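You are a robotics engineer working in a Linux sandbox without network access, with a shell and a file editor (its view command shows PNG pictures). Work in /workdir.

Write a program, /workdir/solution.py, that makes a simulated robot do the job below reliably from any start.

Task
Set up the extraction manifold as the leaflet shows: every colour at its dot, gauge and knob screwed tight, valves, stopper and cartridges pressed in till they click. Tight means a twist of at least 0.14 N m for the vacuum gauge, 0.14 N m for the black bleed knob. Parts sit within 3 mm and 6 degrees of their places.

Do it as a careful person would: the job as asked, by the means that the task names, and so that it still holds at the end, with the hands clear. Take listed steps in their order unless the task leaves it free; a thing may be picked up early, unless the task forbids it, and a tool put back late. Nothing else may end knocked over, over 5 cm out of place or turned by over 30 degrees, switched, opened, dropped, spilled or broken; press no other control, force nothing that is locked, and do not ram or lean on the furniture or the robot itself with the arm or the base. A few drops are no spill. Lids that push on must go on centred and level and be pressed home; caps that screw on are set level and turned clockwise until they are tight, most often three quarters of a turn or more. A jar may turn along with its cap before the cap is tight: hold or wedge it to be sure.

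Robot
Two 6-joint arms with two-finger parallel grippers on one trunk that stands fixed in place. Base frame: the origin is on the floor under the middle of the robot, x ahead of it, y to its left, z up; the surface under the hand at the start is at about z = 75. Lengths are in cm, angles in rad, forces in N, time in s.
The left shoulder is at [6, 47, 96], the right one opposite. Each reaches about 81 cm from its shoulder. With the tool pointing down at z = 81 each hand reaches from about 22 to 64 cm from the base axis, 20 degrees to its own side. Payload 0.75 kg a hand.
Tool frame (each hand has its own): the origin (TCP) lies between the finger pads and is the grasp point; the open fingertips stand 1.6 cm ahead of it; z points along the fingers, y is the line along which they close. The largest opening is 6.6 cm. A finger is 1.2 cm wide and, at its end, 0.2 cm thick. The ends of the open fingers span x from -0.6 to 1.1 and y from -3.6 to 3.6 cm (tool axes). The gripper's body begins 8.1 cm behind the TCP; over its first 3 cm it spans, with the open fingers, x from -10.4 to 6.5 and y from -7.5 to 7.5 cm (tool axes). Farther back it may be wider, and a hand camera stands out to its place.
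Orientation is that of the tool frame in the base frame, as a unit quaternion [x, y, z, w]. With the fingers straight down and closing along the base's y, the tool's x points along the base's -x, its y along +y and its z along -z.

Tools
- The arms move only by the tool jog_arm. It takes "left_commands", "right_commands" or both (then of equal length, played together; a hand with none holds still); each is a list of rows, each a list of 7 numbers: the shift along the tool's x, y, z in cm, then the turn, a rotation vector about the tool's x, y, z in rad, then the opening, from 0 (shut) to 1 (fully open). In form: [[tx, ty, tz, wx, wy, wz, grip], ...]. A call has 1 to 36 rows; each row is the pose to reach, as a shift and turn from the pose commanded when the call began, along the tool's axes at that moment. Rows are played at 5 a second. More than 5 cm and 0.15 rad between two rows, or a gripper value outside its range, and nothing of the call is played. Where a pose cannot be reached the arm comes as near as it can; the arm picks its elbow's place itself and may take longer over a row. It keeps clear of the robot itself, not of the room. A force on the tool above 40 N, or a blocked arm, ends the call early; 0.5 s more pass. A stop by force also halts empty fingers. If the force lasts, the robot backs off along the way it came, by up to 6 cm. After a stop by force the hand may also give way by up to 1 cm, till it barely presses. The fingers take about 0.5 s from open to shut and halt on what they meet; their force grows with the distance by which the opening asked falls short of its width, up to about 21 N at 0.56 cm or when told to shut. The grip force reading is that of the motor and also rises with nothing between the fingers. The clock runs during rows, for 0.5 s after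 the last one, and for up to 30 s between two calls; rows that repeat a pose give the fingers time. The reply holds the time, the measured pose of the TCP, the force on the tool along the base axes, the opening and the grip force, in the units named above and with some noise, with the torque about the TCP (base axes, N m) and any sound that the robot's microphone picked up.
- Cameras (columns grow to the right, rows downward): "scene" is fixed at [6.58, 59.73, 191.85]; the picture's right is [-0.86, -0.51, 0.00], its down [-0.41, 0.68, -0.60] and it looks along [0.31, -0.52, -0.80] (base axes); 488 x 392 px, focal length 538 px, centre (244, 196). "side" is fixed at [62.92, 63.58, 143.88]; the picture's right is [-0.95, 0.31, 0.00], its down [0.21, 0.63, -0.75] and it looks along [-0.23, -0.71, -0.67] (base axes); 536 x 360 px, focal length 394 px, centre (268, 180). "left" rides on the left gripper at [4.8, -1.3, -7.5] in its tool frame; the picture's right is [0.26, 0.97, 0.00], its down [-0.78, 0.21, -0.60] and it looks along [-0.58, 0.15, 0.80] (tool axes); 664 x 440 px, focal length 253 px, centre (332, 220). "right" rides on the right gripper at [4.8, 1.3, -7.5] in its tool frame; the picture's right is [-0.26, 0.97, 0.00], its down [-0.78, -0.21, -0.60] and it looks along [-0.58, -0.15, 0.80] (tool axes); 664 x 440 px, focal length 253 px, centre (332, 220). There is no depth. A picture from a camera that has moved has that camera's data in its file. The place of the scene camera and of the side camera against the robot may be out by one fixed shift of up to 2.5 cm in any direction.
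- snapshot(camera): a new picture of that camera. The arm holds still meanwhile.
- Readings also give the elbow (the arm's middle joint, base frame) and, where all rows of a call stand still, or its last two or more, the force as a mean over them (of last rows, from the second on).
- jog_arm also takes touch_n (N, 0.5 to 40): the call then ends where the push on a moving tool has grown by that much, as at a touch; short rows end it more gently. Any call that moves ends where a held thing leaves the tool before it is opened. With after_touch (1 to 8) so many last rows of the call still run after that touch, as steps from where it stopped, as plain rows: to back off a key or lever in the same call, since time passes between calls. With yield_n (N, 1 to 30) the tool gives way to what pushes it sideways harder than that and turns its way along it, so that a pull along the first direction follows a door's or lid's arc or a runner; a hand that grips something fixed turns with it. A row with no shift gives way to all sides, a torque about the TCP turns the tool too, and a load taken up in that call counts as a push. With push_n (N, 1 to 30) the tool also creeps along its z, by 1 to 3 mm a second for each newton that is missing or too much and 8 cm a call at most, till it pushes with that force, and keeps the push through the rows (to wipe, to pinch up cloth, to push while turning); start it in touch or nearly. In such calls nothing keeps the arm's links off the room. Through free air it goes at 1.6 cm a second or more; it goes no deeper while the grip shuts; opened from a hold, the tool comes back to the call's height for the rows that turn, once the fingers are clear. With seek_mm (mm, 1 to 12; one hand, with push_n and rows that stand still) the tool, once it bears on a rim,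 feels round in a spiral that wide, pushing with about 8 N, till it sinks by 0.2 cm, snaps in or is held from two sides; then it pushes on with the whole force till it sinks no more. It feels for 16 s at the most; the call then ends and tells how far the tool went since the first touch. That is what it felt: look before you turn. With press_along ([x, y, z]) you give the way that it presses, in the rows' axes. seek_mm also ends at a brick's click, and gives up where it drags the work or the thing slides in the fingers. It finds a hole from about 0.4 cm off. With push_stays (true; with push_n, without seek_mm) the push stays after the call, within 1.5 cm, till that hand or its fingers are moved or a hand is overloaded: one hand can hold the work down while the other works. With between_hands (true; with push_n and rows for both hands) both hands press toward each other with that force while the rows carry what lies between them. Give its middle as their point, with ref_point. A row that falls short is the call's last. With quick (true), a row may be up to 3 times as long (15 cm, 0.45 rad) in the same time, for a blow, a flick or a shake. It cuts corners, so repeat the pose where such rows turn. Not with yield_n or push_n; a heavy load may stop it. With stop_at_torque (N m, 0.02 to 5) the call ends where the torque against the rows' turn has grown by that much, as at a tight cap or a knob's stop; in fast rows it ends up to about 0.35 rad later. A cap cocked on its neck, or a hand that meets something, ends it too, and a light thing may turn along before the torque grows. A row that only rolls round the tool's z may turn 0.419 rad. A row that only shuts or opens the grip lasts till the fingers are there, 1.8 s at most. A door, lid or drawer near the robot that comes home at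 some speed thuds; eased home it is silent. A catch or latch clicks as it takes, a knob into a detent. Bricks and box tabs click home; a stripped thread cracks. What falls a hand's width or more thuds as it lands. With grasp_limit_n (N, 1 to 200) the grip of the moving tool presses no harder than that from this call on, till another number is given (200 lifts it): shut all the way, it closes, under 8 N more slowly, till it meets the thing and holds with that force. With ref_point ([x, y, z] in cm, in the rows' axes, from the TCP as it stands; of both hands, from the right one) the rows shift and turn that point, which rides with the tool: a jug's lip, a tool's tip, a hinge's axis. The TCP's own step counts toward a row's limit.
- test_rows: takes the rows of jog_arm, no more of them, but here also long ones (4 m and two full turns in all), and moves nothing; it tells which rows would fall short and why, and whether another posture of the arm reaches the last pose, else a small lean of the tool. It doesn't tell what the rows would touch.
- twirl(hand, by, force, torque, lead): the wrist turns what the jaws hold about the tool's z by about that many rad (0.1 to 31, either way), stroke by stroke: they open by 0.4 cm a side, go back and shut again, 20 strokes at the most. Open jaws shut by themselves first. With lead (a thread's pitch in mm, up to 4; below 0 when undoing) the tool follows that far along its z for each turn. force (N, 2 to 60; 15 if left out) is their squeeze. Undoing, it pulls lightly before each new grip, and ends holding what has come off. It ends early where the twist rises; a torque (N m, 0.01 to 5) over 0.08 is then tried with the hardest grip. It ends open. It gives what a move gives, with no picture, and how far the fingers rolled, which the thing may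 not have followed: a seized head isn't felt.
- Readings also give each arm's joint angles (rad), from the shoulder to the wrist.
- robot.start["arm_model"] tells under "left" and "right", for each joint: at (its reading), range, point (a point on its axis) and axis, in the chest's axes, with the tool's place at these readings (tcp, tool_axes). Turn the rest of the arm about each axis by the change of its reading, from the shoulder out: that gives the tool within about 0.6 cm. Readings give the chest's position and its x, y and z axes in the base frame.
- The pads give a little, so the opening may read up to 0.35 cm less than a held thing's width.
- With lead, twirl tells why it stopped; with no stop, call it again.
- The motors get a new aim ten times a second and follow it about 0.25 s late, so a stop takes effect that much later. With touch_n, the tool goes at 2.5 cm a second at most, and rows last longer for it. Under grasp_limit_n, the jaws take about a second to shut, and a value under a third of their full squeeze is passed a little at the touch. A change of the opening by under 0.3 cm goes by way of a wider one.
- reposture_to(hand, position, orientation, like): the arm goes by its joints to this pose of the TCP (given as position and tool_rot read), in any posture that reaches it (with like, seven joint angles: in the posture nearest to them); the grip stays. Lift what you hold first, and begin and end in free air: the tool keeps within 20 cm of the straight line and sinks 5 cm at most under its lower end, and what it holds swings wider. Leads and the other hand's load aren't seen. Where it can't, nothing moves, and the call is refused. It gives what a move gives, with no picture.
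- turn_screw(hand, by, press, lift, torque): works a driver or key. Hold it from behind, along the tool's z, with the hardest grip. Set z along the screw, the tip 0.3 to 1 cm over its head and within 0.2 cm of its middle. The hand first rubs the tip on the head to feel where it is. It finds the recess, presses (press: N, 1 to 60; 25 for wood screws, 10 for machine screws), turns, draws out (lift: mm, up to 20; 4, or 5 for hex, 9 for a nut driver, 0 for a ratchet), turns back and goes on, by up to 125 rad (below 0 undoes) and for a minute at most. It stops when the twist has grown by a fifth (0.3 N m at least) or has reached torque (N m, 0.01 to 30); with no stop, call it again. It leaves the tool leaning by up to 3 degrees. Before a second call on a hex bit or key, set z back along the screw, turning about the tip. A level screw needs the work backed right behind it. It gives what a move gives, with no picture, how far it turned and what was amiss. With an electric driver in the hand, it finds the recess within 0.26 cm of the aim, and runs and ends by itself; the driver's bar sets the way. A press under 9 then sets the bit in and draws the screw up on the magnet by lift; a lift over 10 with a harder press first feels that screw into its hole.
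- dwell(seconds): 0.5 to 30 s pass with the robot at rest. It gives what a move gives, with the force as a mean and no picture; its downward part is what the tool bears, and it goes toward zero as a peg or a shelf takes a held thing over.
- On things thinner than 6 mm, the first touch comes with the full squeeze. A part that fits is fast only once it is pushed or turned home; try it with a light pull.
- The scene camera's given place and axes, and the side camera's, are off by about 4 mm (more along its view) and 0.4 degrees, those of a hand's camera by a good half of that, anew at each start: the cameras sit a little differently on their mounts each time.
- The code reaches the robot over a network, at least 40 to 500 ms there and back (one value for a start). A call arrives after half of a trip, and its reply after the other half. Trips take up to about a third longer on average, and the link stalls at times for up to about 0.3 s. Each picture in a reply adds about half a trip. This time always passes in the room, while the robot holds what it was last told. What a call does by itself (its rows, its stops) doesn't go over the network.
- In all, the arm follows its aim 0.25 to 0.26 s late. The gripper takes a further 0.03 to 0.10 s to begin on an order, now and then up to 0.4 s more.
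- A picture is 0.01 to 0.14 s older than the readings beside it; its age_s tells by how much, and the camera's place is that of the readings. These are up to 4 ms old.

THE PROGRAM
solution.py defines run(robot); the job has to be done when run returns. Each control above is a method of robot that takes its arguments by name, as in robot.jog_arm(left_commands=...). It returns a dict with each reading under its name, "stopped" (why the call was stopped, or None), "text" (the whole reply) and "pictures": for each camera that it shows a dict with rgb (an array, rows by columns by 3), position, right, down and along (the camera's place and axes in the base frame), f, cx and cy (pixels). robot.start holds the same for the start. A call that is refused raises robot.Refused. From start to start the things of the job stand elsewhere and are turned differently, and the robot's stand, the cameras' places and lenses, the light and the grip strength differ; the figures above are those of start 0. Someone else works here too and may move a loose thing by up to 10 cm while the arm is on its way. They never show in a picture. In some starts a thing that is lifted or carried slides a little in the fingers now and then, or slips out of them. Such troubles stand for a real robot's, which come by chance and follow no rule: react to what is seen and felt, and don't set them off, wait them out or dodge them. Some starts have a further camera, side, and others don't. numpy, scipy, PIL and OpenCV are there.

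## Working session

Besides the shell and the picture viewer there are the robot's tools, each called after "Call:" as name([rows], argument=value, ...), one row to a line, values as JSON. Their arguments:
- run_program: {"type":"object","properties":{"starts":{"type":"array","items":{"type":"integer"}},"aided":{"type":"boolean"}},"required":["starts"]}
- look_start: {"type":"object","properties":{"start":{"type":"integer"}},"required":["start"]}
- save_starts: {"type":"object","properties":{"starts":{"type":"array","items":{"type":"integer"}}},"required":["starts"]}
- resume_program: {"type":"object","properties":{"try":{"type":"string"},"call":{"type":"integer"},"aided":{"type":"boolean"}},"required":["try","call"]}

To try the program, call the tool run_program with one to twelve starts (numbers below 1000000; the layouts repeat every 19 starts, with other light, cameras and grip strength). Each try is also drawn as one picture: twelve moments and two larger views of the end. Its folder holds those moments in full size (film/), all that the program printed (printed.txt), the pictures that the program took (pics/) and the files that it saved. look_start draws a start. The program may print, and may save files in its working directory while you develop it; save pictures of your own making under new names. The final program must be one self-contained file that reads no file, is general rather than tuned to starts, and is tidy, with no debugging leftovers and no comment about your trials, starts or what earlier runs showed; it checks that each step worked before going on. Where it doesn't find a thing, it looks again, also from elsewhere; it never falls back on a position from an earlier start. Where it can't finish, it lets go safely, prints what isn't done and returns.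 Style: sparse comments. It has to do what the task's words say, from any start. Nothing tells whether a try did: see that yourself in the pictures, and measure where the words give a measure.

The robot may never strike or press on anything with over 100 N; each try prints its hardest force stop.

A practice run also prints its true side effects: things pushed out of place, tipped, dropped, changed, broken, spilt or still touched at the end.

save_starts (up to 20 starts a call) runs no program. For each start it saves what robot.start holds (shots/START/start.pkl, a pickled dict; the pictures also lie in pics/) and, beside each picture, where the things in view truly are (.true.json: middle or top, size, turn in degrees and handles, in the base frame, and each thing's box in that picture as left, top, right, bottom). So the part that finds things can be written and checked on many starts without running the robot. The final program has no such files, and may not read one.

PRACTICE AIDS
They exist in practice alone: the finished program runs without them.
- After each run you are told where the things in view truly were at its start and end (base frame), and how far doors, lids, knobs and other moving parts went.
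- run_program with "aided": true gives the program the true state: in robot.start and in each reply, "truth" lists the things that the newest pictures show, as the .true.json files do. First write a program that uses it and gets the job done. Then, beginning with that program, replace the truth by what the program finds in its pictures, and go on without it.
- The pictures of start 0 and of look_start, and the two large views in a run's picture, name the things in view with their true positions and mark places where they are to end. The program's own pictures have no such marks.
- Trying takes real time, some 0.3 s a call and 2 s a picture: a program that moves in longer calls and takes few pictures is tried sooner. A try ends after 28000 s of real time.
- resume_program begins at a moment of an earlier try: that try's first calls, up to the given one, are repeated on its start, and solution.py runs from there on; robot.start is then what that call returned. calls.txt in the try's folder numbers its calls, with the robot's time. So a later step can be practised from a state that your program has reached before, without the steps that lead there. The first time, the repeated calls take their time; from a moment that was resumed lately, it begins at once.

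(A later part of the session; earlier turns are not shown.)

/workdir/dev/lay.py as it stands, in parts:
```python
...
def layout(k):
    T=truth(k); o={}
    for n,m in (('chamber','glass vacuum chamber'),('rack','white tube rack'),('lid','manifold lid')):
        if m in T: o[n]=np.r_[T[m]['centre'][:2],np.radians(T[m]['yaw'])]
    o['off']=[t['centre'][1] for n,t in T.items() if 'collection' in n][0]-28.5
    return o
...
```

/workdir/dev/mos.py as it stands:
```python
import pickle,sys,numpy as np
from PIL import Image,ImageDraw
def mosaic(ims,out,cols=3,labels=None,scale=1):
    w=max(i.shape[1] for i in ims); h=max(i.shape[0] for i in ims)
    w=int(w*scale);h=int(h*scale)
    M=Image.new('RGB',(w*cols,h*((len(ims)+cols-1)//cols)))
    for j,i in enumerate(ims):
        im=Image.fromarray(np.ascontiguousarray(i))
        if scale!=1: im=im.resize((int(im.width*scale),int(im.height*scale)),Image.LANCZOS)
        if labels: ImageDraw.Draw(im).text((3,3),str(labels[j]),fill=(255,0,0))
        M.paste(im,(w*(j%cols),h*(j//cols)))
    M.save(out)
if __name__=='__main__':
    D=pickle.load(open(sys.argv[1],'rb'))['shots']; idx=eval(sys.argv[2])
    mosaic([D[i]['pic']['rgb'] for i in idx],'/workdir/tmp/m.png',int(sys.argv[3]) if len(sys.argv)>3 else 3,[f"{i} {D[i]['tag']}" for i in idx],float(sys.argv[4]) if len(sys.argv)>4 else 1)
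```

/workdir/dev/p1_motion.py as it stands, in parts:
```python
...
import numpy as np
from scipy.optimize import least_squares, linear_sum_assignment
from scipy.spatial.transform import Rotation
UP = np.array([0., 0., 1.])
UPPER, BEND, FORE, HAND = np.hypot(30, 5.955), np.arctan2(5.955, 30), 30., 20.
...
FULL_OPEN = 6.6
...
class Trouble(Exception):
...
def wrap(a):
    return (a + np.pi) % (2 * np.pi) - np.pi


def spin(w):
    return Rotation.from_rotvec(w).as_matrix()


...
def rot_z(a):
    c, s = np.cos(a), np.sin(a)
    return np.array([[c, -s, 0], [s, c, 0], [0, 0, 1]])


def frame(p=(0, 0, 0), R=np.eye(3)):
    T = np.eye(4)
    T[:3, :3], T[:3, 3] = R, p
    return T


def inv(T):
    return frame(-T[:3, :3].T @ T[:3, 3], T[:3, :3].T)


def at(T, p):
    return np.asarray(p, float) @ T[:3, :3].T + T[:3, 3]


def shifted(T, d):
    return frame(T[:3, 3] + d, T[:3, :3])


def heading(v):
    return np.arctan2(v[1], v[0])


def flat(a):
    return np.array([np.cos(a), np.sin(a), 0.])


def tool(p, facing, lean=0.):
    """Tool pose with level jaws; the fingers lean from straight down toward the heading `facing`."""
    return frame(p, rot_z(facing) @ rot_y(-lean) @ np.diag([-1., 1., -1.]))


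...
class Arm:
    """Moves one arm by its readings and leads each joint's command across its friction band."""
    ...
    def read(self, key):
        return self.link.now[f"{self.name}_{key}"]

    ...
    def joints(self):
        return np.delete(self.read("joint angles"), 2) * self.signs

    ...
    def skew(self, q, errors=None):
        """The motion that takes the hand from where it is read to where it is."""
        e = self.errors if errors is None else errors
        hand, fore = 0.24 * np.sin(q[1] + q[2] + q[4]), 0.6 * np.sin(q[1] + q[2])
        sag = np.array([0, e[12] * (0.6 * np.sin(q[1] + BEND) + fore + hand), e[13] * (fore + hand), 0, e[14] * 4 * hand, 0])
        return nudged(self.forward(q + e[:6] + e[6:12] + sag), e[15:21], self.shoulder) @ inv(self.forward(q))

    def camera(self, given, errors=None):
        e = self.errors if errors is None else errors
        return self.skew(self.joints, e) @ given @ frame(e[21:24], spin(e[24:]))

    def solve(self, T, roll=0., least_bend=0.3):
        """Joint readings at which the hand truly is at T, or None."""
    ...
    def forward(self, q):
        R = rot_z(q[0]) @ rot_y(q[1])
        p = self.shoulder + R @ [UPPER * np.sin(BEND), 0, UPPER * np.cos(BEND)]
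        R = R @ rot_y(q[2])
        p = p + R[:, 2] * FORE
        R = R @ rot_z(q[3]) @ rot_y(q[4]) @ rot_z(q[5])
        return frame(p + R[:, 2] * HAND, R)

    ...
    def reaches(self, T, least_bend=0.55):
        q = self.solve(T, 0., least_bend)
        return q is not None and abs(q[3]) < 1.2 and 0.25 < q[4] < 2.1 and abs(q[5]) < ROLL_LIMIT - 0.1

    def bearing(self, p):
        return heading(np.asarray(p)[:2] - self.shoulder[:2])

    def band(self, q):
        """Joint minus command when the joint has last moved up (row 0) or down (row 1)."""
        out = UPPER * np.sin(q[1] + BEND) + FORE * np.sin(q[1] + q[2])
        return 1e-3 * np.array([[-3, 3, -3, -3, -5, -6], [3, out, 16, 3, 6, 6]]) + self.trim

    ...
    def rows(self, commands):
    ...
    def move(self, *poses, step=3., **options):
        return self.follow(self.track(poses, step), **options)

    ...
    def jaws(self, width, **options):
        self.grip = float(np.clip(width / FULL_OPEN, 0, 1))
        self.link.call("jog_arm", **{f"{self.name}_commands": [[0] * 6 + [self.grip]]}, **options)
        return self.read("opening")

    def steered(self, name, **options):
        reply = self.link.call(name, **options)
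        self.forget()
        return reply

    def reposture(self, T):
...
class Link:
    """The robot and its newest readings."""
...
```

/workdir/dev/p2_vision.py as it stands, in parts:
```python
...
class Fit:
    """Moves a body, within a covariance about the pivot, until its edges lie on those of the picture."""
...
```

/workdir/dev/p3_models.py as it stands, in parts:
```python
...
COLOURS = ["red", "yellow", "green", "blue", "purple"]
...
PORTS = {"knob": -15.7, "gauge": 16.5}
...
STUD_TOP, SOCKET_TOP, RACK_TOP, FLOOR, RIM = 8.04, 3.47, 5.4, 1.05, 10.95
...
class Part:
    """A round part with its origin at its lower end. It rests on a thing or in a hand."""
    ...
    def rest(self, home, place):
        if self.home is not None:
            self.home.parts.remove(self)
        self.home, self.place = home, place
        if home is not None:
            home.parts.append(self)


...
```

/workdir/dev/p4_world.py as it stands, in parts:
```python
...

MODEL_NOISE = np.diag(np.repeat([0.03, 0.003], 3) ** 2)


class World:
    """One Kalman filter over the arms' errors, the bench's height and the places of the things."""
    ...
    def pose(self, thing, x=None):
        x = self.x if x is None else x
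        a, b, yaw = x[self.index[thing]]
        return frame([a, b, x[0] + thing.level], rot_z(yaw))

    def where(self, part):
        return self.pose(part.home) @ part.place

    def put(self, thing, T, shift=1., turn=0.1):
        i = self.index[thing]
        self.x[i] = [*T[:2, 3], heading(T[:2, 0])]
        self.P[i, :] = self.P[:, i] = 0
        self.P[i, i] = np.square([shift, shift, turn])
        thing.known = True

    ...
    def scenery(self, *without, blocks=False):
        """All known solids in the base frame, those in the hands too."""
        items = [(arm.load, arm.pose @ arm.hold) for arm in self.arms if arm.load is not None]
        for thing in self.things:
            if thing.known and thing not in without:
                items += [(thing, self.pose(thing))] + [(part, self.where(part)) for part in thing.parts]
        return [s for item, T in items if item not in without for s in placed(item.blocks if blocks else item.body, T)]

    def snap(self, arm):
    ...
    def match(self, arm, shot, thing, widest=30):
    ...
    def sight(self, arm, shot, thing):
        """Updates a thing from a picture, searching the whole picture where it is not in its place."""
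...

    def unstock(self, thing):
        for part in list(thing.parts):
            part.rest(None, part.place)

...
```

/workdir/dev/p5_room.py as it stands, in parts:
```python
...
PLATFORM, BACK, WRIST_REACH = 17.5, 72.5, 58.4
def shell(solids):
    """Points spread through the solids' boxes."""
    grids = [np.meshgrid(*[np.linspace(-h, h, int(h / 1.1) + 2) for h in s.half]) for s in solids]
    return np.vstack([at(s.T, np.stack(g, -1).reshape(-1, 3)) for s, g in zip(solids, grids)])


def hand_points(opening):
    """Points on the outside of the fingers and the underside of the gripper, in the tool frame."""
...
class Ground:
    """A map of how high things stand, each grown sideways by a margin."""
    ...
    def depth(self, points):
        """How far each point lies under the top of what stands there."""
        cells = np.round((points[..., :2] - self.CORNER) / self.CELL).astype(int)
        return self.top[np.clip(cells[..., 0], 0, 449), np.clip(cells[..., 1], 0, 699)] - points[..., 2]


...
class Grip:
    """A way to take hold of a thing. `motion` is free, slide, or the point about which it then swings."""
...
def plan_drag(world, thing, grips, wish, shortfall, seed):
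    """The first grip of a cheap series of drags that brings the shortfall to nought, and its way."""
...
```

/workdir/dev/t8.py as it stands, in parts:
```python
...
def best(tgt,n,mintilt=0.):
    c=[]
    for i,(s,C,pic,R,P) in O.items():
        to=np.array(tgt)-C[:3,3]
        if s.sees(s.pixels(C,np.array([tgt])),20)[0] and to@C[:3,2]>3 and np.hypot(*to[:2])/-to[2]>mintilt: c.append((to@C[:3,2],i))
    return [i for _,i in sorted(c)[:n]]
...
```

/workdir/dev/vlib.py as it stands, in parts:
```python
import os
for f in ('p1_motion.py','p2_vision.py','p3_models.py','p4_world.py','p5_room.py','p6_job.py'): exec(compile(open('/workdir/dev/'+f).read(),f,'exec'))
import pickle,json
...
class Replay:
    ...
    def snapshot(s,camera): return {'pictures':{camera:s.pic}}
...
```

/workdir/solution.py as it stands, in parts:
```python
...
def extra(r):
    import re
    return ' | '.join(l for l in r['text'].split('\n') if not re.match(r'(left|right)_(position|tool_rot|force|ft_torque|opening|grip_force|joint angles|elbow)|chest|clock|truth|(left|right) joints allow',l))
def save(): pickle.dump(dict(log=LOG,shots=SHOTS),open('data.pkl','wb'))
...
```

```bash
cd /workdir/dev; python - <<'E'
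s=open('p4_world.py').read()
a=s.index('    def unstock(')
s=s[:a]+'''    def in_hand(self, arm, shot, loose=1.):
        """Updates how the load sits in the fingers."""
        T = arm.pose
        axes = np.kron(np.eye(2), T[:3, :3])
        spread = axes @ np.diag(np.square(HOLD_SPREAD * loose)) @ axes.T
        fit = Fit(shot, arm.camera(shot.T), arm.load.body, T @ arm.hold, spread, T[:3, 3], self.scenery(arm.load))
        if fit.share > 0.45 and fit.count > 8:
            arm.hold = inv(T) @ fit.T
        return fit

    def locate(self, arm, shot, part, span=0.):
        """Updates where a part stands, trying places up to `span` away."""
        T, C, others = self.where(part), arm.camera(shot.T), self.scenery(part)
        steps = np.linspace(-span, span, 2 * int(span) + 1)
        spread = np.diag(np.square([0.3, 0.3, 0.06, 0.03, 0.03, 0.001]))
        starts = [shifted(T, [x, y, 0]) for x in steps for y in steps]
        fit = max((Fit(shot, C, part.body, S, spread, at(S, [0, 0, part.grasp - 1]), others) for S in starts),
                  key=lambda fit: fit.count * fit.share)
        if fit.share > 0.5 and fit.count > 8:
            part.place = inv(self.pose(part.home)) @ fit.T
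        return fit

'''+s[a:]
s=s.replace('''MODEL_NOISE = np.diag(np.repeat([0.03, 0.003], 3) ** 2)
''','''MODEL_NOISE = np.diag(np.repeat([0.03, 0.003], 3) ** 2)
HOLD_SPREAD = np.array([0.2, 0.15, 0.15, 0.02, 0.05, 0.02])
''')
open('p4_world.py','w').write(s)
s=open('p1_motion.py').read()
s=s.replace('''    def steered(self''','''    def relax(self):
        """Takes the strain off the joints."""
        self.way = np.zeros(6)
        command = self.joints - self.band(self.joints).mean(0)
        self.link.call("jog_arm", **{f"{self.name}_commands": self.rows([command])})
        self.command = command

    def steered(self''')
s=s.replace("from scipy.optimize import least_squares, linear_sum_assignment","from scipy.optimize import linear_sum_assignment")
open('p1_motion.py','w').write(s)
E
cat > p6_job.py <<'E'


# ---------------------------------------------------------------- the job

SCREW_PLACE, FILL_PLACE = np.array([26.5, 12., np.pi / 2]), np.array([26.5, -2.5, np.pi / 2])
VIEWS = {"left": [(52, 17, 0.4), (55, 20, -1.4), (62, 4, -0.5), (40, -8, -1.)],
         "right": [(57, -38, -0.6), (57, -40, 1.4), (58, -18, 0.6), (40, -12, 1.)]}


def view(target, facing, distance, tilt=0.55):
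    """The tool pose from which the hand camera has the target in the free part of its picture."""
    T = tool([0, 0, 0], facing, tilt - 0.33)
    return shifted(T, target - distance * (np.sin(tilt) * flat(facing) - np.cos(tilt) * UP) - at(T, [4.8, 0, -7.5]))


def upright(T, hold, tip):
    """The tool pose near T in which a held part stands upright with its lower end at `tip`."""
    axis = np.cross(T[:3, :3] @ hold[:3, 2], UP)
    R = spin(axis / np.sinc(np.arcsin(np.linalg.norm(axis)) / np.pi)) @ T[:3, :3]
    return frame(tip - R @ hold[:3, 3], R)


def holding(part, P, facing, lean):
    """The tool pose that has a part standing at P between its pads."""
    T = tool([0, 0, 0], facing, lean)
    return shifted(T, at(P, [0, 0, part.grasp - 0.9]) - at(T, [0.27, 0, 0.9]))


class Hands:
    """Looking, travelling, gripping and dragging."""

    def __init__(self, robot):
        self.link = Link(robot)
        self.left, self.right = self.arms = [Arm(self.link, name) for name in ("left", "right")]
        self.world = World(self.link, self.arms)
        self.drags = 0

    def rest_pose(self, arm):
        side = np.sign(arm.shoulder[1])
        return tool([30, 42 * side, 104], -0.2 * side)

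    def use(self, arm):
        for other in self.arms:
            if other is not arm and np.linalg.norm(other.pose[:3, 3] - self.rest_pose(other)[:3, 3]) > 4:
                self.travel(other, self.rest_pose(other))

    def within_reach(self, arm, T):
        for _ in range(30):
            if arm.solve(T, 0., 0.5) is not None:
                return T
            T = shifted(T, -0.7 * flat(arm.bearing(at(T, [0, 0, -HAND]))))
        raise Trouble(f"the {arm.name} arm cannot get near {np.round(T[:3, 3], 1)}")

    def travel(self, arm, T, step=4.):
        """Rises, crosses over all that stands in the way, and sinks to T."""
        start, end = arm.joints, arm.solve(T)
        if end is None:
            raise Trouble(f"the {arm.name} arm cannot reach {np.round(T[:3, 3], 1)}")
        ground, points = Ground(self.world, 1.2), hand_points(min(arm.read("opening"), FULL_OPEN))
        if arm.load is not None:
            points = np.vstack([points, at(arm.hold, shell(arm.load.blocks))])
        n = int(np.abs((end - start) * [55, 35, 35, 20, 20, 12]).max() / 2) + 2
        poses = [arm.skew(q) @ arm.forward(q) for q in np.linspace(start, end, n)]
        for _ in range(2):
            need = np.array([P[2, 3] + max(ground.depth(at(P, points)).max() + 1.5, 0) for P in poses])
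            need = np.max([need, np.r_[need[1:], 0], np.r_[0, need[:-1]]], 0)
            need = np.minimum(np.maximum.accumulate(need), np.maximum.accumulate(need[::-1])[::-1])
            poses = [self.within_reach(arm, shifted(P, (z - P[2, 3]) * UP)) for P, z in zip(poses, need)]
        poses = poses[:-1:2] + poses[-1:]
        ends = [self.within_reach(arm, shifted(P, t * (Q[2, 3] - P[2, 3]) * UP))
                for P, Q in ((arm.pose, poses[0]), (T, poses[-1])) for t in (0.5, 0.75)]
        route = ends[:2] * int(poses[0][2, 3] - arm.pose[2, 3] > 6) + poses + ends[:1:-1] * int(poses[-1][2, 3] - T[2, 3] > 6)
        self.go(arm, *route, T, step=step)

    def go(self, arm, *poses, step=3.):
        stopped = arm.move(*poses, step=step)
        if stopped:
            raise Trouble(f"the {arm.name} arm was stopped: {stopped}")

    def look(self, arm, *things):
        """Takes a picture and updates the things from it. Returns those that it showed."""
        self.shot = self.world.snap(arm)
        seen = [thing for thing in things if self.world.sight(arm, self.shot, thing)]
        note('look', arm.name, [t.name[:3] + ('+' if t in seen else '-') for t in things], *[self.world.x[self.world.index[t]] for t in seen[:2]])  #D
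        return seen

    def look_at(self, arm, target, facing, distance, *things):
        self.use(arm)
        self.travel(arm, self.within_reach(arm, view(np.array(target, float), facing, distance)), 4.5)
        return self.look(arm, *things)

    def nearer_arm(self, point):
        return min(self.arms, key=lambda arm: np.linalg.norm(arm.shoulder[:2] - point[:2]))

    def find(self, thing):
        """Looks for a thing where it was, then from all round."""
        world = self.world
        if thing.known:
            p = at(world.pose(thing), [0, 0, 3])
            arm = self.nearer_arm(p)
            for turn, distance in ((0, 34), (0.6, 40)):
                if self.look_at(arm, p, arm.bearing(p) + turn, distance, thing):
                    return
        for x, y in [(x, y) for y in (-15, -35, 8, 28) for x in (38, 58)]:
            arm = self.nearer_arm(np.array([x, y]))
            if self.look_at(arm, [x, y, world.bench + 2], arm.bearing([x, y]) * 0.6, 38, thing):
                return
        raise Trouble(f"the {thing.name} is not to be seen")

    def survey(self):
        world = self.world
        for arm in self.arms:
            arm.reposture(self.rest_pose(arm))
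        for arm in self.arms:
            for x, y, facing in VIEWS[arm.name]:
                self.look_at(arm, [x, y, world.bench + 2], facing, 38, *world.things)
        for thing in world.things:
            if not thing.known:
                self.find(thing)

    def close_in(self, arm, thing, aim, heights, part=None):
        """Comes down on the pose that `aim` gives, looking at the thing from each height."""
        before = aim()
        for k, height in enumerate(heights):
            T = shifted(aim(), height * UP)
            if k:
                self.go(arm, T)
            else:
                self.travel(arm, self.within_reach(arm, T))
            if not self.look(arm, thing) and not k:
                self.find(thing)
                raise Trouble(f"the {thing.name} was not where expected")
            if part is not None:
                fit = self.world.locate(arm, self.shot, part)
                note('locate', part.name, round(fit.share, 2), round(fit.count), part.place[:3, 3], part.place[:2, 2])  #D
            if np.linalg.norm(aim()[:3, 3] - before[:3, 3]) > 2.5:
                raise Trouble(f"the {thing.name} has moved")
        self.go(arm, aim(), step=1.5)
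        note('at', (arm.pose[:3, 3] - aim()[:3, 3]))  #D

    def close(self, arm, width):
        opening = arm.jaws(0)
        note('close', width, opening, arm.read('grip_force'))  #D
        if not width - 0.55 < opening < width + 0.3:
            raise Trouble(f"the {arm.name} fingers closed to {opening} cm instead of {width}")

    def take_hold(self, thing, grip):
        arm = grip.arm
        self.use(arm)
        arm.jaws(grip.opening)
        self.close_in(arm, thing, lambda: self.world.pose(thing) @ grip.T, (9, 3.5))
        try:
            self.close(arm, grip.width)
        except Trouble:
            arm.jaws(grip.opening)
            raise

    def drag(self, thing, grips, wish, shortfall, enough):
        world = self.world
        for _ in range(8):
            if shortfall(world.x[world.index[thing]]) <= enough:
                return
            self.drags += 1
            grip, way = plan_drag(world, thing, grips, wish, shortfall, self.drags)
            note('drag', thing.name, grip.arm.name, grip.T[:3, 3], grip.facing, grip.lean, grip.motion, way[0], way[-1], plan_drag.best[0], len(plan_drag.best[3]))  #D
            arm, first = grip.arm, world.pose(thing)
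            self.take_hold(thing, grip)
            error = world.pose(thing)[:3, 3] - first[:3, 3]
            poses = [frame([x, y, world.bench + 0.1] + error * (1 - k / len(way)), rot_z(yaw)) for k, (x, y, yaw) in enumerate(way)]
            try:
                self.go(arm, *[T @ grip.T for T in poses], step=1.2)
            finally:
                arm.relax()
                note('dragged', arm.pose[:3, 3] - (poses[-1] @ grip.T)[:3, 3], arm.read('opening'))  #D
                world.put(thing, arm.pose @ inv(grip.T), 0.7, 0.06)
                arm.jaws(grip.opening)
            self.travel(arm, self.within_reach(arm, shifted(arm.pose, 9 * UP)))
            if not self.look(arm, thing):
                self.find(thing)
        raise Trouble(f"the {thing.name} does not follow the hand")

    def best_hold(self, arm, part, P, lean, rise, ground):
        """The cost and facing of the best way to hold a part that stands at P."""
        points, out = hand_points(part.width + 0.9), []
        for facing in arm.bearing(P[:3, 3]) + np.linspace(-1.5, 1.5, 31):
            T = holding(part, P, facing, lean)
            wrist = at(T, [0, 0, -HAND]) - arm.shoulder
            far, roll = np.linalg.norm(wrist + rise * UP), abs(wrap(facing - heading(wrist)))
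            touching = [np.sqrt((g.depth(at(T, points)) > -0.1).sum()) for g in ground]
            out.append((1e3 * (far > WRIST_REACH or (lean > 0 and roll > 1.2)) + roll + 10 * touching[0] + touching[1], facing))
        return min(out)


class Job(Hands):
    def move_chamber(self, wish):
        chamber, grips = self.world.chamber, []
        for arm in self.arms:
            for side in (1, -1):
                for flip in (0, np.pi):
                    grips += [Grip(arm, [0, side * 4.59, RIM - 0.4], flip, 0, 0.6, 3., "slide"),
                              Grip(arm, [side * 10.97, 0, RIM - 0.4], flip + np.pi / 2, 0, 0.6, 3., np.array([-side * 9.8, 0, 0]))]

        def shortfall(states):
            off = states - wish
            return np.maximum(np.hypot(off[..., 0], off[..., 1]) - 0.3, 0) + 15 * np.maximum(np.abs(wrap(2 * off[..., 2])) - 0.3, 0)

        self.drag(chamber, grips, wish, shortfall, 1.8)

    def find_knob(self):
        world, arm = self.world, self.left
        knob = world.parts["knob"] = Part("knob")
        knob.rest(world.stand, frame([-3.5, 0, world.stand.seat]))
        for turn, span in ((0.9, 2.), (-0.9, 1.)):
            p = at(world.where(knob), [0, 0, 2])
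            self.look_at(arm, p, arm.bearing(p) + turn, 22, world.stand)
            fit = world.locate(arm, self.shot, knob, span)
            note('knob', round(fit.share, 2), round(fit.count), knob.place[:3, 3], knob.place[:2, 2])  #D

    def pick(self, arm, part, goal, rise, leans):
        """Takes a part from where it stands. Returns the tool pose that would hold it at the goal."""
        world = self.world
        self.use(arm)
        ground, options = [Ground(world, margin, part) for margin in (0.2, 0.7)], []
        for lean in leans:
            (a, here), (b, there) = (self.best_hold(arm, part, P, lean, rise, ground) for P in (world.where(part), goal))
            options.append((a + b + 8 * lean, lean, here, there))
        cost, lean, here, there = min(options)
        note('pick', part.name, round(cost, 1), lean, round(here, 2), round(there, 2))  #D
        if cost > 1e3:
            raise Trouble(f"the {part.name} is out of reach")
        arm.jaws(part.width + 1.3)
        self.close_in(arm, part.home, lambda: holding(part, world.where(part), here, lean), (10, 3.2), part)
        self.close(arm, part.width)
        arm.load, arm.hold = part, inv(arm.pose) @ world.where(part)
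        part.rest(None, part.place)
        before = arm.hold  #D
        self.go(arm, self.within_reach(arm, shifted(arm.pose, rise * UP)), step=1.5)
        self.look(arm)
        fit = world.in_hand(arm, self.shot)
        note('hold', round(fit.share, 2), round(fit.count), at(before, [0, 0, part.grasp]), at(arm.hold, [0, 0, part.grasp]), before[:2, 2], arm.hold[:2, 2], arm.read('opening'))  #D
        return holding(part, goal, there, lean)

    def bring(self, arm, thing, place, T, heights):
        """Carries the held part over a place on a thing and lowers it, looking from each height."""
        world = self.world

        def aim(height):
            return upright(T, arm.hold, at(world.pose(thing), place) + height * UP)

        self.travel(arm, self.within_reach(arm, aim(heights[0])))
        for height in heights[1:]:
            self.look(arm, thing)
            fit = world.in_hand(arm, self.shot, 0.5)
            note('bring', round(fit.share, 2), round(fit.count), at(inv(world.pose(thing)), at(arm.pose @ arm.hold, [0, 0, 0])) - place, (arm.pose @ arm.hold)[:2, 2])  #D
            self.go(arm, aim(height), step=1.)
        note('brought', at(inv(world.pose(thing)), at(arm.pose @ arm.hold, [0, 0, 0])) - place)  #D
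        return aim

    def screw(self, name):
        world, arm = self.world, self.left
        part, place = world.parts[name], np.array([PORTS[name], 0, STUD_TOP])
        T = self.pick(arm, part, world.pose(world.chamber) @ frame(place), 3., (0., 0.15, 0.3))
        self.bring(arm, world.chamber, place, T, (9, 3, 1, 0.3))
        checkpoint(self, name + ' over stud')  #D
E
cat > dbg.py <<'E'


import pickle, time, io, re, os, traceback
np.set_printoptions(linewidth=200,suppress=True,precision=2)
LOG=[]; SHOTS=[]; TRUTH={}; BASE=[0]
def note(*a):
    print(f'{BASE[0]+len(LOG)}/{len(SHOTS)}',*[round(float(x),2) if isinstance(x,(float,np.floating)) else x for x in a])
_call=Link.call
def _truth(r):
    t=r.get('truth')
    if t:
        for x in (t if isinstance(t,list) else t.get('things',[])): TRUTH[x['name']]=x
def extra(r):
    return ' | '.join(l for l in r['text'].split('\n') if l.strip() and not re.match(r'(left|right)_(position|tool_rot|force|ft_torque|opening|grip_force|joint angles|elbow)|chest|clock|truth|(left|right) joints allow',l))
def call(self,name,**o):
    r=_call(self,name,**o); _truth(r)
    LOG.append(dict(name=name,o=o,r={k:v for k,v in r.items() if k!='pictures'}))
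    e=extra(r)
    if not re.fullmatch(QUIET,e): note('>>',name,e[:330])
    return r
QUIET=r'[^|]{0,45}'
Link.call=call
JOB=[]
def picture(self,camera,tag=''):
    r=self.robot.snapshot(camera=camera); _truth(r); p=r['pictures'][camera]
    LOG.append(dict(name='snapshot',o=camera,r={}))
    SHOTS.append(dict(cam=camera,tag=tag,n=BASE[0]+len(LOG),pic=p,r={k:v for k,v in self.now.items() if k!='pictures'},truth=r.get('truth'),state=freeze(JOB[0]) if JOB else None))
    return p
Link.picture=picture
def save(): pickle.dump(dict(log=LOG,shots=SHOTS),open('data.pkl','wb'))
def freeze(job):
    class P(pickle.Pickler):
        def persistent_id(s,o):
            if isinstance(o,type) and globals().get(o.__name__) is o: return o.__name__
            if o is job.link.robot: return 'ROBOT'
            if isinstance(o,Shot): return 'NONE'
    job.link.now={k:v for k,v in job.link.now.items() if k!='pictures'}
    f=io.BytesIO(); P(f,2).dump(job); return f.getvalue()
def thaw(data,robot):
    class U(pickle.Unpickler):
        def persistent_load(s,n): return robot if n=='ROBOT' else None if n=='NONE' else globals()[n]
    return U(io.BytesIO(data)).load()
def checkpoint(job,tag):
    n=BASE[0]+len(LOG); open(f'ck{n}.pkl','wb').write(freeze(job)); print(f'== checkpoint {n} {tag} t={job.link.now["clock"]}')
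def begin(robot):
    if RESUME: 
        import base64,zlib
        job=thaw(zlib.decompress(base64.b64decode(RESUME[1])),robot); BASE[0]=RESUME[0]
        for p in job.world.parts.values():
            q=Part(p.kind,p.colour); p.__dict__.update({k:v for k,v in q.__dict__.items() if k not in ('home','place')})
    else: job=Job(robot)
    JOB[:]=[job]; return job
RESUME=None
E
cat > mk.sh <<'E'
#!/bin/bash
# mk.sh experiment.py [run_dir call]
cd /workdir/dev
cat p1_motion.py p2_vision.py p3_models.py p4_world.py p5_room.py p6_job.py dbg.py $1 > ../solution.py
if [ -n "$2" ]; then python - $2 $3 >> ../solution.py <<'P'
import sys,base64,zlib
print('RESUME=(%s,%r)'%(sys.argv[2],base64.b64encode(zlib.compress(open(f'../runs/{sys.argv[1]}/ck{sys.argv[2]}.pkl','rb').read())).decode()))
P
fi
python -m py_compile ../solution.py && echo built
E
chmod +x mk.sh
cat > e6.py <<'E'
def run(robot):
    try:
        J=begin(robot)
        J.survey(); checkpoint(J,'survey')
        J.find_knob()
        J.move_chamber(SCREW_PLACE); checkpoint(J,'chamber')
        J.screw('knob')
    except Exception: traceback.print_exc(file=__import__('sys').stdout)
    finally: save()
E
sed -i "s/'p6_job.py')/'p6_job.py','dbg.py')/" vlib.py
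cat >> vlib.py <<'E'
Link.call=_call
Link.picture=lambda s,c: s.robot.pic
def load(run): return pickle.load(open(f'/workdir/runs/{run}/data.pkl','rb'))
def at_shot(d):
    "job state just before shot d, and the shot"
    rob=Replay(None); J=thaw(d['state'],rob); rob.pic=d['pic']; a=J.left if d['cam']=='left' else J.right
    return J,a,J.world.snap(a)
def fake(k):
    "job with true layout k"
    from lay import layout
    rob=Replay(pickle.load(open(f'/workdir/shots/{k%19}/start.pkl','rb'))); J=Job(rob); W=J.world; o=layout(k%19); f=o['off']
    tr={'chamber':o['chamber']-np.r_[0.4*flat(o['chamber'][2])[:2],0],'rack':o.get('rack'),'lid':o.get('lid'),'tube holder':[57,28.5+f,0],'valve holder':[57.5,-33+f,0],'cartridge holder':[57.5,-40.5+f,0],'stand':[49.5,20.5+f,0]}
    for th in W.things: W.put(th,frame([*tr[th.name][:2],75],rot_z(tr[th.name][2])),.1,.01)
    for th,kind,cols in ((W.tubes,'tube','ybprg'),(W.valves,'valve','grspyb'),(W.cartridges,'cartridge','pgybr')):
        for x,c in zip(th.slots,cols):
            p=Part('stopper') if c=='s' else Part(kind,[n for n in COLOURS if n[0]==c][0]); p.rest(th,frame([x,0,th.seat])); W.parts[p.name]=p
    for n,x in (('knob',-3.2),('gauge',3.5)): p=Part(n); p.rest(W.stand,frame([x,0,.5])); W.parts[n]=p
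    return J
E
cat > t10.py <<'E'
from vlib import *
from multiprocessing import Pool
def simdrag(self,thing,grips,wish,shortfall,enough):
    W=self.world; o=f'{thing.name[:3]} {W.x[W.index[thing]]} '; t=time.time()
    for i in range(8):
        if shortfall(W.x[W.index[thing]])<=enough: break
        try: g,way=plan_drag(W,thing,grips,wish,shortfall,i)
        except Trouble as e: o+=' FAIL'; break
        ok=all(g.arm.reaches(frame([x,y,75],rot_z(a))@g.T,0.45) for x,y,a in way)
        o+=f'| {g.arm.name[0]} {g.motion if isinstance(g.motion,str) else "swing"} l{g.lean} c{plan_drag.best[0]:.0f} n{len(way)//12} {way[-1].round(1)}{"" if ok else " NOREACH"} '
        W.x[W.index[thing]]=way[-1]
    self.out+=o+f' {time.time()-t:.0f}s\n   '
Hands.drag=simdrag
def one(k):
    J=fake(k); J.out=f'{k} '
    J.move_chamber(SCREW_PLACE); J.move_chamber(FILL_PLACE)
    return J.out.strip()
if __name__=='__main__': print('\n'.join(Pool(2).map(one,range(19))))
E
python t10.py
```

```text
0 cha [37.4  -6.35  1.05] | l swing l0 c32 n1 [32.5 -5.   1.6] | l slide l0 c16 n1 [26.5 12.   1.6]  1s
   cha [26.5  12.    1.57] | l slide l0 c15 n1 [26.5 -2.5  1.6]  0s
1 cha [ 40.59 -10.85   2.06] | r swing l0 c43 n1 [ 34.9 -11.9   1.5] | r slide l0 c29 n1 [30.9 -0.8  1.5] | l slide l0 c15 n1 [26.5 12.   1.5]  3s
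   cha [26.5  12.    1.46] | l slide l0 c15 n1 [26.5 -2.5  1.5]  0s
2 cha [ 41.84 -17.83  -1.94] | r slide l0 c44 n1 [31.2 -0.1 -1.9] | l swing l0 c28 n1 [27.7  0.5 -1.6] | l slide l0 c14 n1 [26.5 12.  -1.6]  3s
   cha [26.5  12.   -1.57] | l slide l0 c15 n1 [26.5 -2.5 -1.6]  0s
3 cha [32.94 -2.59 -0.87] | r swing l0 c29 n1 [27.6 -4.8 -1.5] | l slide l0 c15 n1 [26.5 12.  -1.5]  1s
   cha [26.5  12.   -1.47] | l slide l0 c14 n1 [26.5 -2.5 -1.5]  0s
4 cha [ 46.02 -11.38   1.87] | r swing l0 c43 n1 [ 43.2 -11.8   1.6] | r slide l0 c30 n1 [30.1  4.9  1.6] | l slide l0 c14 n1 [26.5 12.   1.6]  3s
   cha [26.5  12.    1.57] | l slide l0 c15 n1 [26.5 -2.5  1.6]  0s
5 cha [ 41.81 -15.65   1.08] | r slide l0 c44 n1 [31.2  0.7  1.1] | l swing l0 c28 n1 [26.9  1.8  1.5] | l slide l0 c14 n1 [26.5 12.   1.5]  2s
   cha [26.5  12.    1.54] | l slide l0 c15 n1 [26.5 -2.5  1.5]  0s
6 cha [ 34.7  -14.76   0.14] | r slide l0 c62 n1 [35.2 -8.8  0.1] | r swing l0 c48 n1 [ 25.5 -20.   -1.6] | r slide l0 c30 n1 [25.3 -4.5 -1.6] | l slide l0 c15 n1 [26.5 12.  -1.6]  5s
   cha [26.5  12.   -1.57] | l slide l0 c15 n1 [26.5 -2.5 -1.6]  0s
7 cha [ 42.35 -11.5   -1.69] | r slide l0 c29 n1 [34.5 -0.5 -1.7] | l slide l0 c15 n1 [26.5 12.  -1.7]  1s
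   cha [26.5  12.   -1.69] | l slide l0 c15 n1 [26.5 -2.5 -1.7]  0s
8 cha [ 39.08 -14.04   0.99] | r slide l0 c43 n1 [34.9  0.2  1. ] | l swing l0 c28 n1 [30.7  1.7  1.5] | l slide l0 c14 n1 [26.5 12.   1.5]  3s
   cha [26.5  12.    1.45] | l slide l0 c15 n1 [26.5 -2.5  1.5]  0s
9 cha [44.53 -8.8  -1.64] | r slide l0 c29 n1 [35.3  0.5 -1.6] | l slide l0 c15 n1 [26.5 12.  -1.6]  1s
   cha [26.5  12.   -1.64] | l slide l0 c15 n1 [26.5 -2.5 -1.6]  0s
10 cha [37.85 -8.79  0.51] | r slide l0 c45 n1 [34.1  0.6  0.5] | l swing l0 c31 n1 [25.5  5.6  1.6] | l slide l0 c13 n1 [26.5 12.   1.6]  2s
   cha [26.5  12.    1.57] | l slide l0 c15 n1 [26.5 -2.5  1.6]  0s
11 cha [34.14 -9.2  -1.43] | r slide l0 c28 n1 [32.5  2.3 -1.4] | l slide l0 c14 n1 [26.5 12.  -1.4]  1s
   cha [26.5  12.   -1.43] | l slide l0 c14 n1 [26.5 -2.5 -1.4]  0s
12 cha [43.36 -8.49 -2.27] | r slide l0 c45 n1 [31.3  5.4 -2.3] | l swing l0 c28 n1 [25.   7.7 -1.6] | l slide l0 c13 n1 [26.5 12.  -1.6]  3s
   cha [26.5  12.   -1.57] | l slide l0 c15 n1 [26.5 -2.5 -1.6]  0s
13 cha [ 31.69 -21.8   -1.55] | r slide l0 c30 n1 [27.2  1.6 -1.6] | l slide l0 c14 n1 [26.5 12.  -1.6]  2s
   cha [26.5  12.   -1.55] | l slide l0 c15 n1 [26.5 -2.5 -1.6]  0s
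14 cha [44.25 -5.5   1.69] | r slide l0 c29 n1 [34.4  2.5  1.7] | l slide l0 c14 n1 [26.5 12.   1.7]  1s
   cha [26.5  12.    1.69] | l slide l0 c14 n1 [26.5 -2.5  1.7]  0s
15 cha [40.77 -7.8  -1.5 ] | r slide l0 c29 n1 [32.6  1.3 -1.5] | l slide l0 c14 n1 [26.5 12.  -1.5]  1s
   cha [26.5 12.  -1.5] | l slide l0 c15 n1 [26.5 -2.5 -1.5]  0s
16 cha [47.01 -6.3  -1.61] | r slide l0 c29 n1 [35.9  2.1 -1.6] | l slide l0 c15 n1 [26.5 12.  -1.6]  1s
   cha [26.5  12.   -1.61] | l slide l0 c15 n1 [26.5 -2.5 -1.6]  0s
17 cha [ 42.06 -12.6   -1.73] | r slide l0 c56 n1 [29.8 -1.2 -1.7] | l swing l0 c28 n1 [28.3 -1.1 -1.6] | l slide l0 c14 n1 [26.5 12.  -1.6]  2s
   cha [26.5  12.   -1.57] | l slide l0 c15 n1 [26.5 -2.5 -1.6]  0s
18 cha [40.95 -8.7   1.45] | r slide l0 c29 n1 [33.1  2.4  1.4] | l slide l0 c14 n1 [26.5 12.   1.4]  1s
   cha [26.5  12.    1.45] | l slide l0 c15 n1 [26.5 -2.5  1.4]  0s
```

```bash
cd /workdir/dev; ./mk.sh e6.py
```

```text
built
```

Call:
run_program(starts=[0,6])

```text
start 0: the program ran to its end; ended at 145 s after 91 calls; force stops 0; side effects: spe knob is still touched; picture: runs/009_start0/film.png
truly, at the start (base frame, cm): glass vacuum chamber middle [37.6, -6.0, 80.5], turned 60.0 degrees; white tube rack middle [64.5, -13.2, 79.3], turned 87.0 degrees; manifold lid middle [65.0, 11.6, 76.7], turned -91.0 degrees; red banded collection tube middle [60.8, 28.5, 79.8], turned -90.0 degrees; yellow banded collection tube middle [49.4, 28.5, 79.8], turned -90.0 degrees; green banded collection tube middle [64.6, 28.5, 79.8], turned -90.0 degrees; blue banded collection tube middle [53.2, 28.5, 79.8], turned -90.0 degrees; purple banded collection tube middle [57.0, 28.5, 79.8], turned -90.0 degrees; red flow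 valve middle [51.8, -33.0, 77.4], turned -90.0 degrees; red banded sorbent cartridge middle [65.1, -40.5, 78.8], turned -90.0 degrees; yellow flow valve middle [63.2, -33.0, 77.4], turned -90.0 degrees; yellow banded sorbent cartridge middle [57.5, -40.5, 78.8], turned -90.0 degrees; green flow valve middle [48.0, -33.0, 77.4], turned -90.0 degrees; green banded sorbent cartridge middle [53.7, -40.5, 78.8], turned -90.0 degrees; blue flow valve middle [67.0, -33.0, 77.4], turned -90.0 degrees; blue banded sorbent cartridge middle [61.3, -40.5, 78.8], turned -90.0 degrees
truly, at the end (base frame, cm): glass vacuum chamber middle [26.9, 10.7, 80.5], turned 83.0 degrees; white tube rack middle [64.5, -13.2, 79.3], turned 87.0 degrees; manifold lid middle [65.0, 11.6, 76.7], turned -91.0 degrees; red banded collection tube middle [60.8, 28.5, 79.8], turned -90.0 degrees; yellow banded collection tube middle [49.4, 28.5, 79.8], turned -90.0 degrees; green banded collection tube middle [64.6, 28.5, 79.8], turned -90.0 degrees; blue banded collection tube middle [53.2, 28.5, 79.8], turned -90.0 degrees; purple banded collection tube middle [57.0, 28.5, 79.8], turned -90.0 degrees; red flow valve middle [51.8, -33.0, 77.4], turned -90.0 degrees; red banded sorbent cartridge middle [65.1, -40.5, 78.8], turned -90.0 degrees; yellow flow valve middle [63.2, -33.0, 77.4], turned -90.0 degrees; yellow banded sorbent cartridge middle [57.5, -40.5, 78.8], turned -90.0 degrees; green flow valve middle [48.0, -33.0, 77.4], turned -90.0 degrees; green banded sorbent cartridge middle [53.7, -40.5, 78.8], turned -90.0 degrees; blue flow valve middle [67.0, -33.0, 77.4], turned -90.0 degrees; blue banded sorbent cartridge middle [61.3, -40.5, 78.8], turned -90.0 degrees
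og_arm left_mean force: [3.06, -3.02, 7.47] | right_mean force: [6.01, 1.92, 1.73]
46/15 close 0.6 0.6 20.8
48/15 dragged [ 0.37  0.44 -0.28] 0.6
49/15 >> jog_arm left_mean force: [0.89, -0.63, -0.7] | right_mean force: [4.98, 1.28, 1.03]
51/16 look left ['cha+'] [30.89  1.46  1.67]
51/16 drag chamber left [ 0.    4.59 10.55] 3.14 0 slide [30.53  2.34  1.67] [26.5  12.    1.67] 14.03 1
52/16 >> jog_arm left_mean force: [5.63, -7.43, -3.32] | right_mean force: [4.52, 1.01, 0.76]
54/17 look left ['cha+'] [30.89  1.42  1.67]
56/18 look left ['cha+'] [30.91  1.38  1.67]
57/18 at [ 0.06  0.03 -0.11]
58/18 >> jog_arm left_mean force: [-0.79, 1.82, 5.82] | right_mean force: [3.77, 0.85, 0.13]
58/18 close 0.6 0.6 20.6
60/18 dragged [-0.13 -0.13 -0.31] 0.94
61/18 >> jog_arm left_mean force: [-1.96, 5.22, -3.92] | right_mean force: [3.06, 0.82, 0.26]
63/19 look left ['cha+'] [26.24 10.32  1.37]
63/19 drag chamber left [-10.97   0.    10.55] 4.71 0 [9.8 0.  0. ] [26.32 10.31  1.38] [27.16 10.18  1.46] 26.18 2
64/19 >> jog_arm left_mean force: [4.88, -10.48, -1.04] | right_mean force: [2.93, 0.2, -0.27]
66/20 look left ['cha+'] [26.19 10.32  1.37]
68/21 look left ['cha+'] [26.2  10.33  1.37]
69/21 at [-0.05  0.09 -0.25]
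70/21 >> jog_arm left_mean force: [-0.91, 0.1, 6.7] | right_mean force: [2.52, 0.74, -0.36]
70/21 close 0.6 0.6 20.6
72/21 dragged [-0.39 -0.16 -0.38] 0.6
73/21 >> jog_arm left_mean force: [-2.27, 7.39, -2.83] | right_mean force: [1.41, 0.94, -0.82]
75/22 look left ['cha+'] [26.92 10.02  1.45]
== checkpoint 75 chamber t=126.7
75/22 pick knob 0.0 0.0 -0.58 -1.22
76/22 >> jog_arm left_mean force: [2.08, -3.87, -3.63] | right_mean force: [1.52, 1.06, -1.15]
78/23 look left ['sta+'] [49.72 20.17 -0.  ]
78/23 locate knob 0.95 14 [-2.37 -0.45  0.52] [ 0. -0.]
80/24 look left ['sta+'] [49.73 20.16 -0.  ]
80/24 locate knob 0.77 20 [-2.37 -0.46  0.52] [ 0. -0.]
81/24 at [-0.21  0.05 -0.1 ]
82/24 >> jog_arm left_mean force: [0.36, 0.03, 5.14] | right_mean force: [1.41, 0.79, -0.52]
82/24 close 2.8 2.66 20.8
84/25 look left []
84/25 hold 0.97 21 [ 0.04  0.07 -0.17] [ 0.08 -0.   -0.17] [0.01 0.  ] [0.01 0.  ] 2.66
86/26 look left ['cha+'] [26.93 10.    1.45]
86/26 bring 1.0 26 [ 0.01 -0.03  8.9 ] [-0. -0.]
88/27 look left ['cha+'] [26.92 10.01  1.45]
88/27 bring 1.0 26 [0.21 0.12 2.48] [ 0.   -0.02]
90/28 look left ['cha+'] [26.9   9.99  1.45]
90/28 bring 0.95 25 [-0.1   0.05  0.86] [0. 0.]
91/28 brought [ 0.1  -0.01  0.1 ]
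== checkpoint 91 knob over stud t=144.6

start 6: the program ran to its end; ended at 160 s after 94 calls; force stops 0; side effects: spe knob is still touched; picture: runs/009_start6/film.png
truly, at the start (base frame, cm): glass vacuum chamber middle [35.1, -14.7, 80.5], turned 8.0 degrees; white tube rack middle [60.6, -15.5, 79.3], turned -103.0 degrees; manifold lid middle [47.3, 4.6, 76.7], turned 176.0 degrees; red banded collection tube middle [60.8, 28.5, 79.8], turned -90.0 degrees; yellow banded collection tube middle [49.4, 28.5, 79.8], turned -90.0 degrees; green banded collection tube middle [64.6, 28.5, 79.8], turned -90.0 degrees; blue banded collection tube middle [53.2, 28.5, 79.8], turned -90.0 degrees; purple banded collection tube middle [57.0, 28.5, 79.8], turned -90.0 degrees; red flow valve middle [51.8, -33.0, 77.4], turned -90.0 degrees; red banded sorbent cartridge middle [65.1, -40.5, 78.8], turned -90.0 degrees; yellow flow valve middle [63.2, -33.0, 77.4], turned -90.0 degrees; yellow banded sorbent cartridge middle [57.5, -40.5, 78.8], turned -90.0 degrees; green flow valve middle [48.0, -33.0, 77.4], turned -90.0 degrees; green banded sorbent cartridge middle [53.7, -40.5, 78.8], turned -90.0 degrees; blue flow valve middle [67.0, -33.0, 77.4], turned -90.0 degrees; blue banded sorbent cartridge middle [61.3, -40.5, 78.8], turned -90.0 degrees
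truly, at the end (base frame, cm): glass vacuum chamber middle [25.8, 10.9, 80.5], turned -88.0 degrees; white tube rack middle [60.6, -15.5, 79.3], turned -103.0 degrees; manifold lid middle [47.3, 4.6, 76.7], turned 176.0 degrees; red banded collection tube middle [60.8, 28.5, 79.8], turned -90.0 degrees; yellow banded collection tube middle [49.4, 28.5, 79.8], turned -90.0 degrees; green banded collection tube middle [64.6, 28.5, 79.8], turned -90.0 degrees; blue banded collection tube middle [53.2, 28.5, 79.8], turned -90.0 degrees; purple banded collection tube middle [57.0, 28.5, 79.8], turned -90.0 degrees; red flow valve middle [51.8, -33.0, 77.4], turned -90.0 degrees; red banded sorbent cartridge middle [65.1, -40.5, 78.8], turned -90.0 degrees; yellow flow valve middle [63.2, -33.0, 77.4], turned -90.0 degrees; yellow banded sorbent cartridge middle [57.5, -40.5, 78.8], turned -90.0 degrees; green flow valve middle [48.0, -33.0, 77.4], turned -90.0 degrees; green banded sorbent cartridge middle [53.7, -40.5, 78.8], turned -90.0 degrees; blue flow valve middle [67.0, -33.0, 77.4], turned -90.0 degrees; blue banded sorbent cartridge middle [61.3, -40.5, 78.8], turned -90.0 degrees
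force: [2.32, -0.38, -0.11] | right_mean force: [-1.07, -0.51, 4.15]
45/15 close 0.6 0.58 32.1
47/15 dragged [ 0.25 -0.35 -0.03] 0.58
48/15 >> jog_arm left_mean force: [2.23, -0.25, -0.14] | right_mean force: [-1.64, -0.42, -1.44]
50/16 look right ['cha+'] [ 27.22 -26.6   -1.44]
50/16 drag chamber right [ 0.   -4.59 10.55] 3.14 0 slide [ 27.18 -23.95  -1.44] [26.69  5.2  -1.44] 30.91 2
51/16 >> jog_arm left_mean force: [2.15, -0.47, -0.15] | right_mean force: [6.08, 3.4, -2.01]
53/17 look right ['cha+'] [ 27.2  -26.55  -1.44]
55/18 look right ['cha+'] [ 27.21 -26.54  -1.44]
56/18 at [0.01 0.03 0.05]
57/18 >> jog_arm left_mean force: [1.22, -0.12, -0.23] | right_mean force: [3.14, 1.94, 11.07]
57/18 close 0.6 0.58 32.4
60/18 dragged [ 0.55 -0.55 -0.19] 0.58
61/18 >> jog_arm left_mean force: [1.03, -0.31, -0.26] | right_mean force: [1.37, 4.6, 0.75]
63/19 look right ['cha+'] [27.13  4.36 -1.48]
63/19 drag chamber left [ 0.   -4.59 10.55] 0 0 slide [27.07  5.   -1.48] [26.5  12.   -1.48] 13.48 1
65/19 >> jog_arm left_mean force: [3.16, -1.06, 1.98] | right_mean force: [8.15, 2.22, 3.65]
67/20 look left ['cha+'] [27.21  4.32 -1.48]
69/21 look left ['cha+'] [27.23  4.33 -1.48]
70/21 at [ 0.11 -0.04 -0.04]
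71/21 >> jog_arm left_mean force: [0.99, -3.2, 6.44] | right_mean force: [5.09, 1.86, 1.6]
71/21 close 0.6 0.58 32.1
73/21 dragged [-0.25 -0.3  -0.28] 0.58
74/21 >> jog_arm left_mean force: [-1.03, 2.66, -1.93] | right_mean force: [4.33, 1.3, 1.08]
76/22 look left ['cha-']
78/23 look left ['cha+'] [26.23 11.51 -1.53]
== checkpoint 78 chamber t=141.8
78/23 pick knob 0.0 0.0 -0.58 -0.79
79/23 >> jog_arm left_mean force: [0.48, 0.44, 0.35] | right_mean force: [3.6, 1.06, 0.33]
81/24 look left ['sta+'] [49.91 20.74  0.  ]
81/24 locate knob 0.84 10 [-3.48 -0.01  0.53] [-0.  0.]
83/25 look left ['sta+'] [49.9  20.74  0.  ]
83/25 locate knob 0.84 18 [-3.51 -0.    0.55] [-0.  0.]
84/25 at [-0.09 -0.03 -0.07]
85/25 >> jog_arm left_mean force: [0.74, 0.43, 6.16] | right_mean force: [2.88, 0.93, -0.07]
85/25 close 2.8 2.62 31.6
87/26 look left []
87/26 hold 0.94 15 [ 0.2   0.04 -0.11] [ 0.24 -0.05 -0.13] [0. 0.] [0. 0.] 2.62
89/27 look left ['cha+'] [26.21 11.53 -1.53]
89/27 bring 1.0 25 [0.05 0.19 9.07] [-0. -0.]
91/28 look left ['cha+'] [26.19 11.52 -1.53]
91/28 bring 1.0 24 [ 0.02 -0.2   3.08] [0. 0.]
93/29 look left ['cha+'] [26.18 11.54 -1.53]
93/29 bring 0.96 24 [-0.03  0.16  1.05] [-0. -0.]
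94/29 brought [-0.04 -0.05  0.31]
== checkpoint 94 knob over stud t=159.6
```

```bash
cd /workdir/dev; python mos.py ../runs/009_start0/data.pkl "[22,23,24,25,26,27]" 3 0.9; head -30 ../runs/009_start0/printed.txt | cut -c1-200 | grep -v ">>"
```

```text
4/1 look left ['lid+', 'rac-', 'val-', 'car-', 'tub+', 'sta+', 'cha-'] [65.2  11.47 -1.56] [57.04 28.33  0.01]
6/2 look left ['lid+', 'rac-', 'val-', 'car-', 'tub+', 'sta+', 'cha-'] [65.6  11.1  -1.57] [57.34 27.89  0.02]
8/3 look left ['lid+', 'rac-', 'val-', 'car-', 'tub+', 'sta+', 'cha-'] [65.48 10.79 -1.58] [57.5  27.78 -0.  ]
10/4 look left ['lid+', 'rac-', 'val+', 'car+', 'tub-', 'sta+', 'cha+'] [65.32 10.8  -1.58] [ 57.68 -33.91  -0.  ]
13/5 look right ['lid-', 'rac+', 'val+', 'car+', 'tub-', 'sta-', 'cha-'] [ 64.83 -13.79   1.51] [ 57.77 -33.66  -0.  ]
16/6 look right ['lid+', 'rac+', 'val+', 'car+', 'tub+', 'sta-', 'cha+'] [65.32 11.04 -1.58] [ 64.66 -13.76   1.51]
18/7 look right ['lid-', 'rac+', 'val+', 'car+', 'tub-', 'sta-', 'cha+'] [ 64.6  -13.67   1.51] [ 57.57 -33.51  -0.  ]
20/8 look right ['lid+', 'rac+', 'val+', 'car+', 'tub+', 'sta+', 'cha+'] [65.2  11.12 -1.59] [ 64.57 -13.69   1.51]
== checkpoint 20 survey t=41.5
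23/9 look left ['sta+'] [49.76 20.14 -0.  ]
23/9 knob 0.43 6 [-3.5  0.   0.5] [0. 0.]
25/10 look left ['sta+'] [49.74 20.14 -0.  ]
25/10 knob 0.97 18 [-2.38 -0.4   0.51] [ 0. -0.]
25/10 drag chamber right [ 0.    4.59 10.55] 0 0 slide [37.34 -6.07  1.03] [35.54  0.47  1.03] 42.18 3
29/11 look right ['cha+'] [37.54 -6.66  1.03]
31/12 look right ['cha+'] [37.57 -6.68  1.03]
32/12 at [ 0.11 -0.18 -0.1 ]
33/12 close 0.6 0.6 21.3
35/12 dragged [ 1.08 -0.93 -0.32] 0.6
38/13 look right ['cha+'] [36.6  -0.58  1.  ]
38/13 drag chamber left [10.97  0.   10.55] 4.71 0 [-9.8  0.   0. ] [36.13 -0.3   1.06] [30.38  0.91  1.67] 29.13 2
42/14 look left ['cha+'] [36.55 -0.49  1.  ]
44/15 look left ['cha+'] [36.56 -0.51  1.  ]
45/15 at [-0.03  0.13 -0.17]
46/15 close 0.6 0.6 20.8
```

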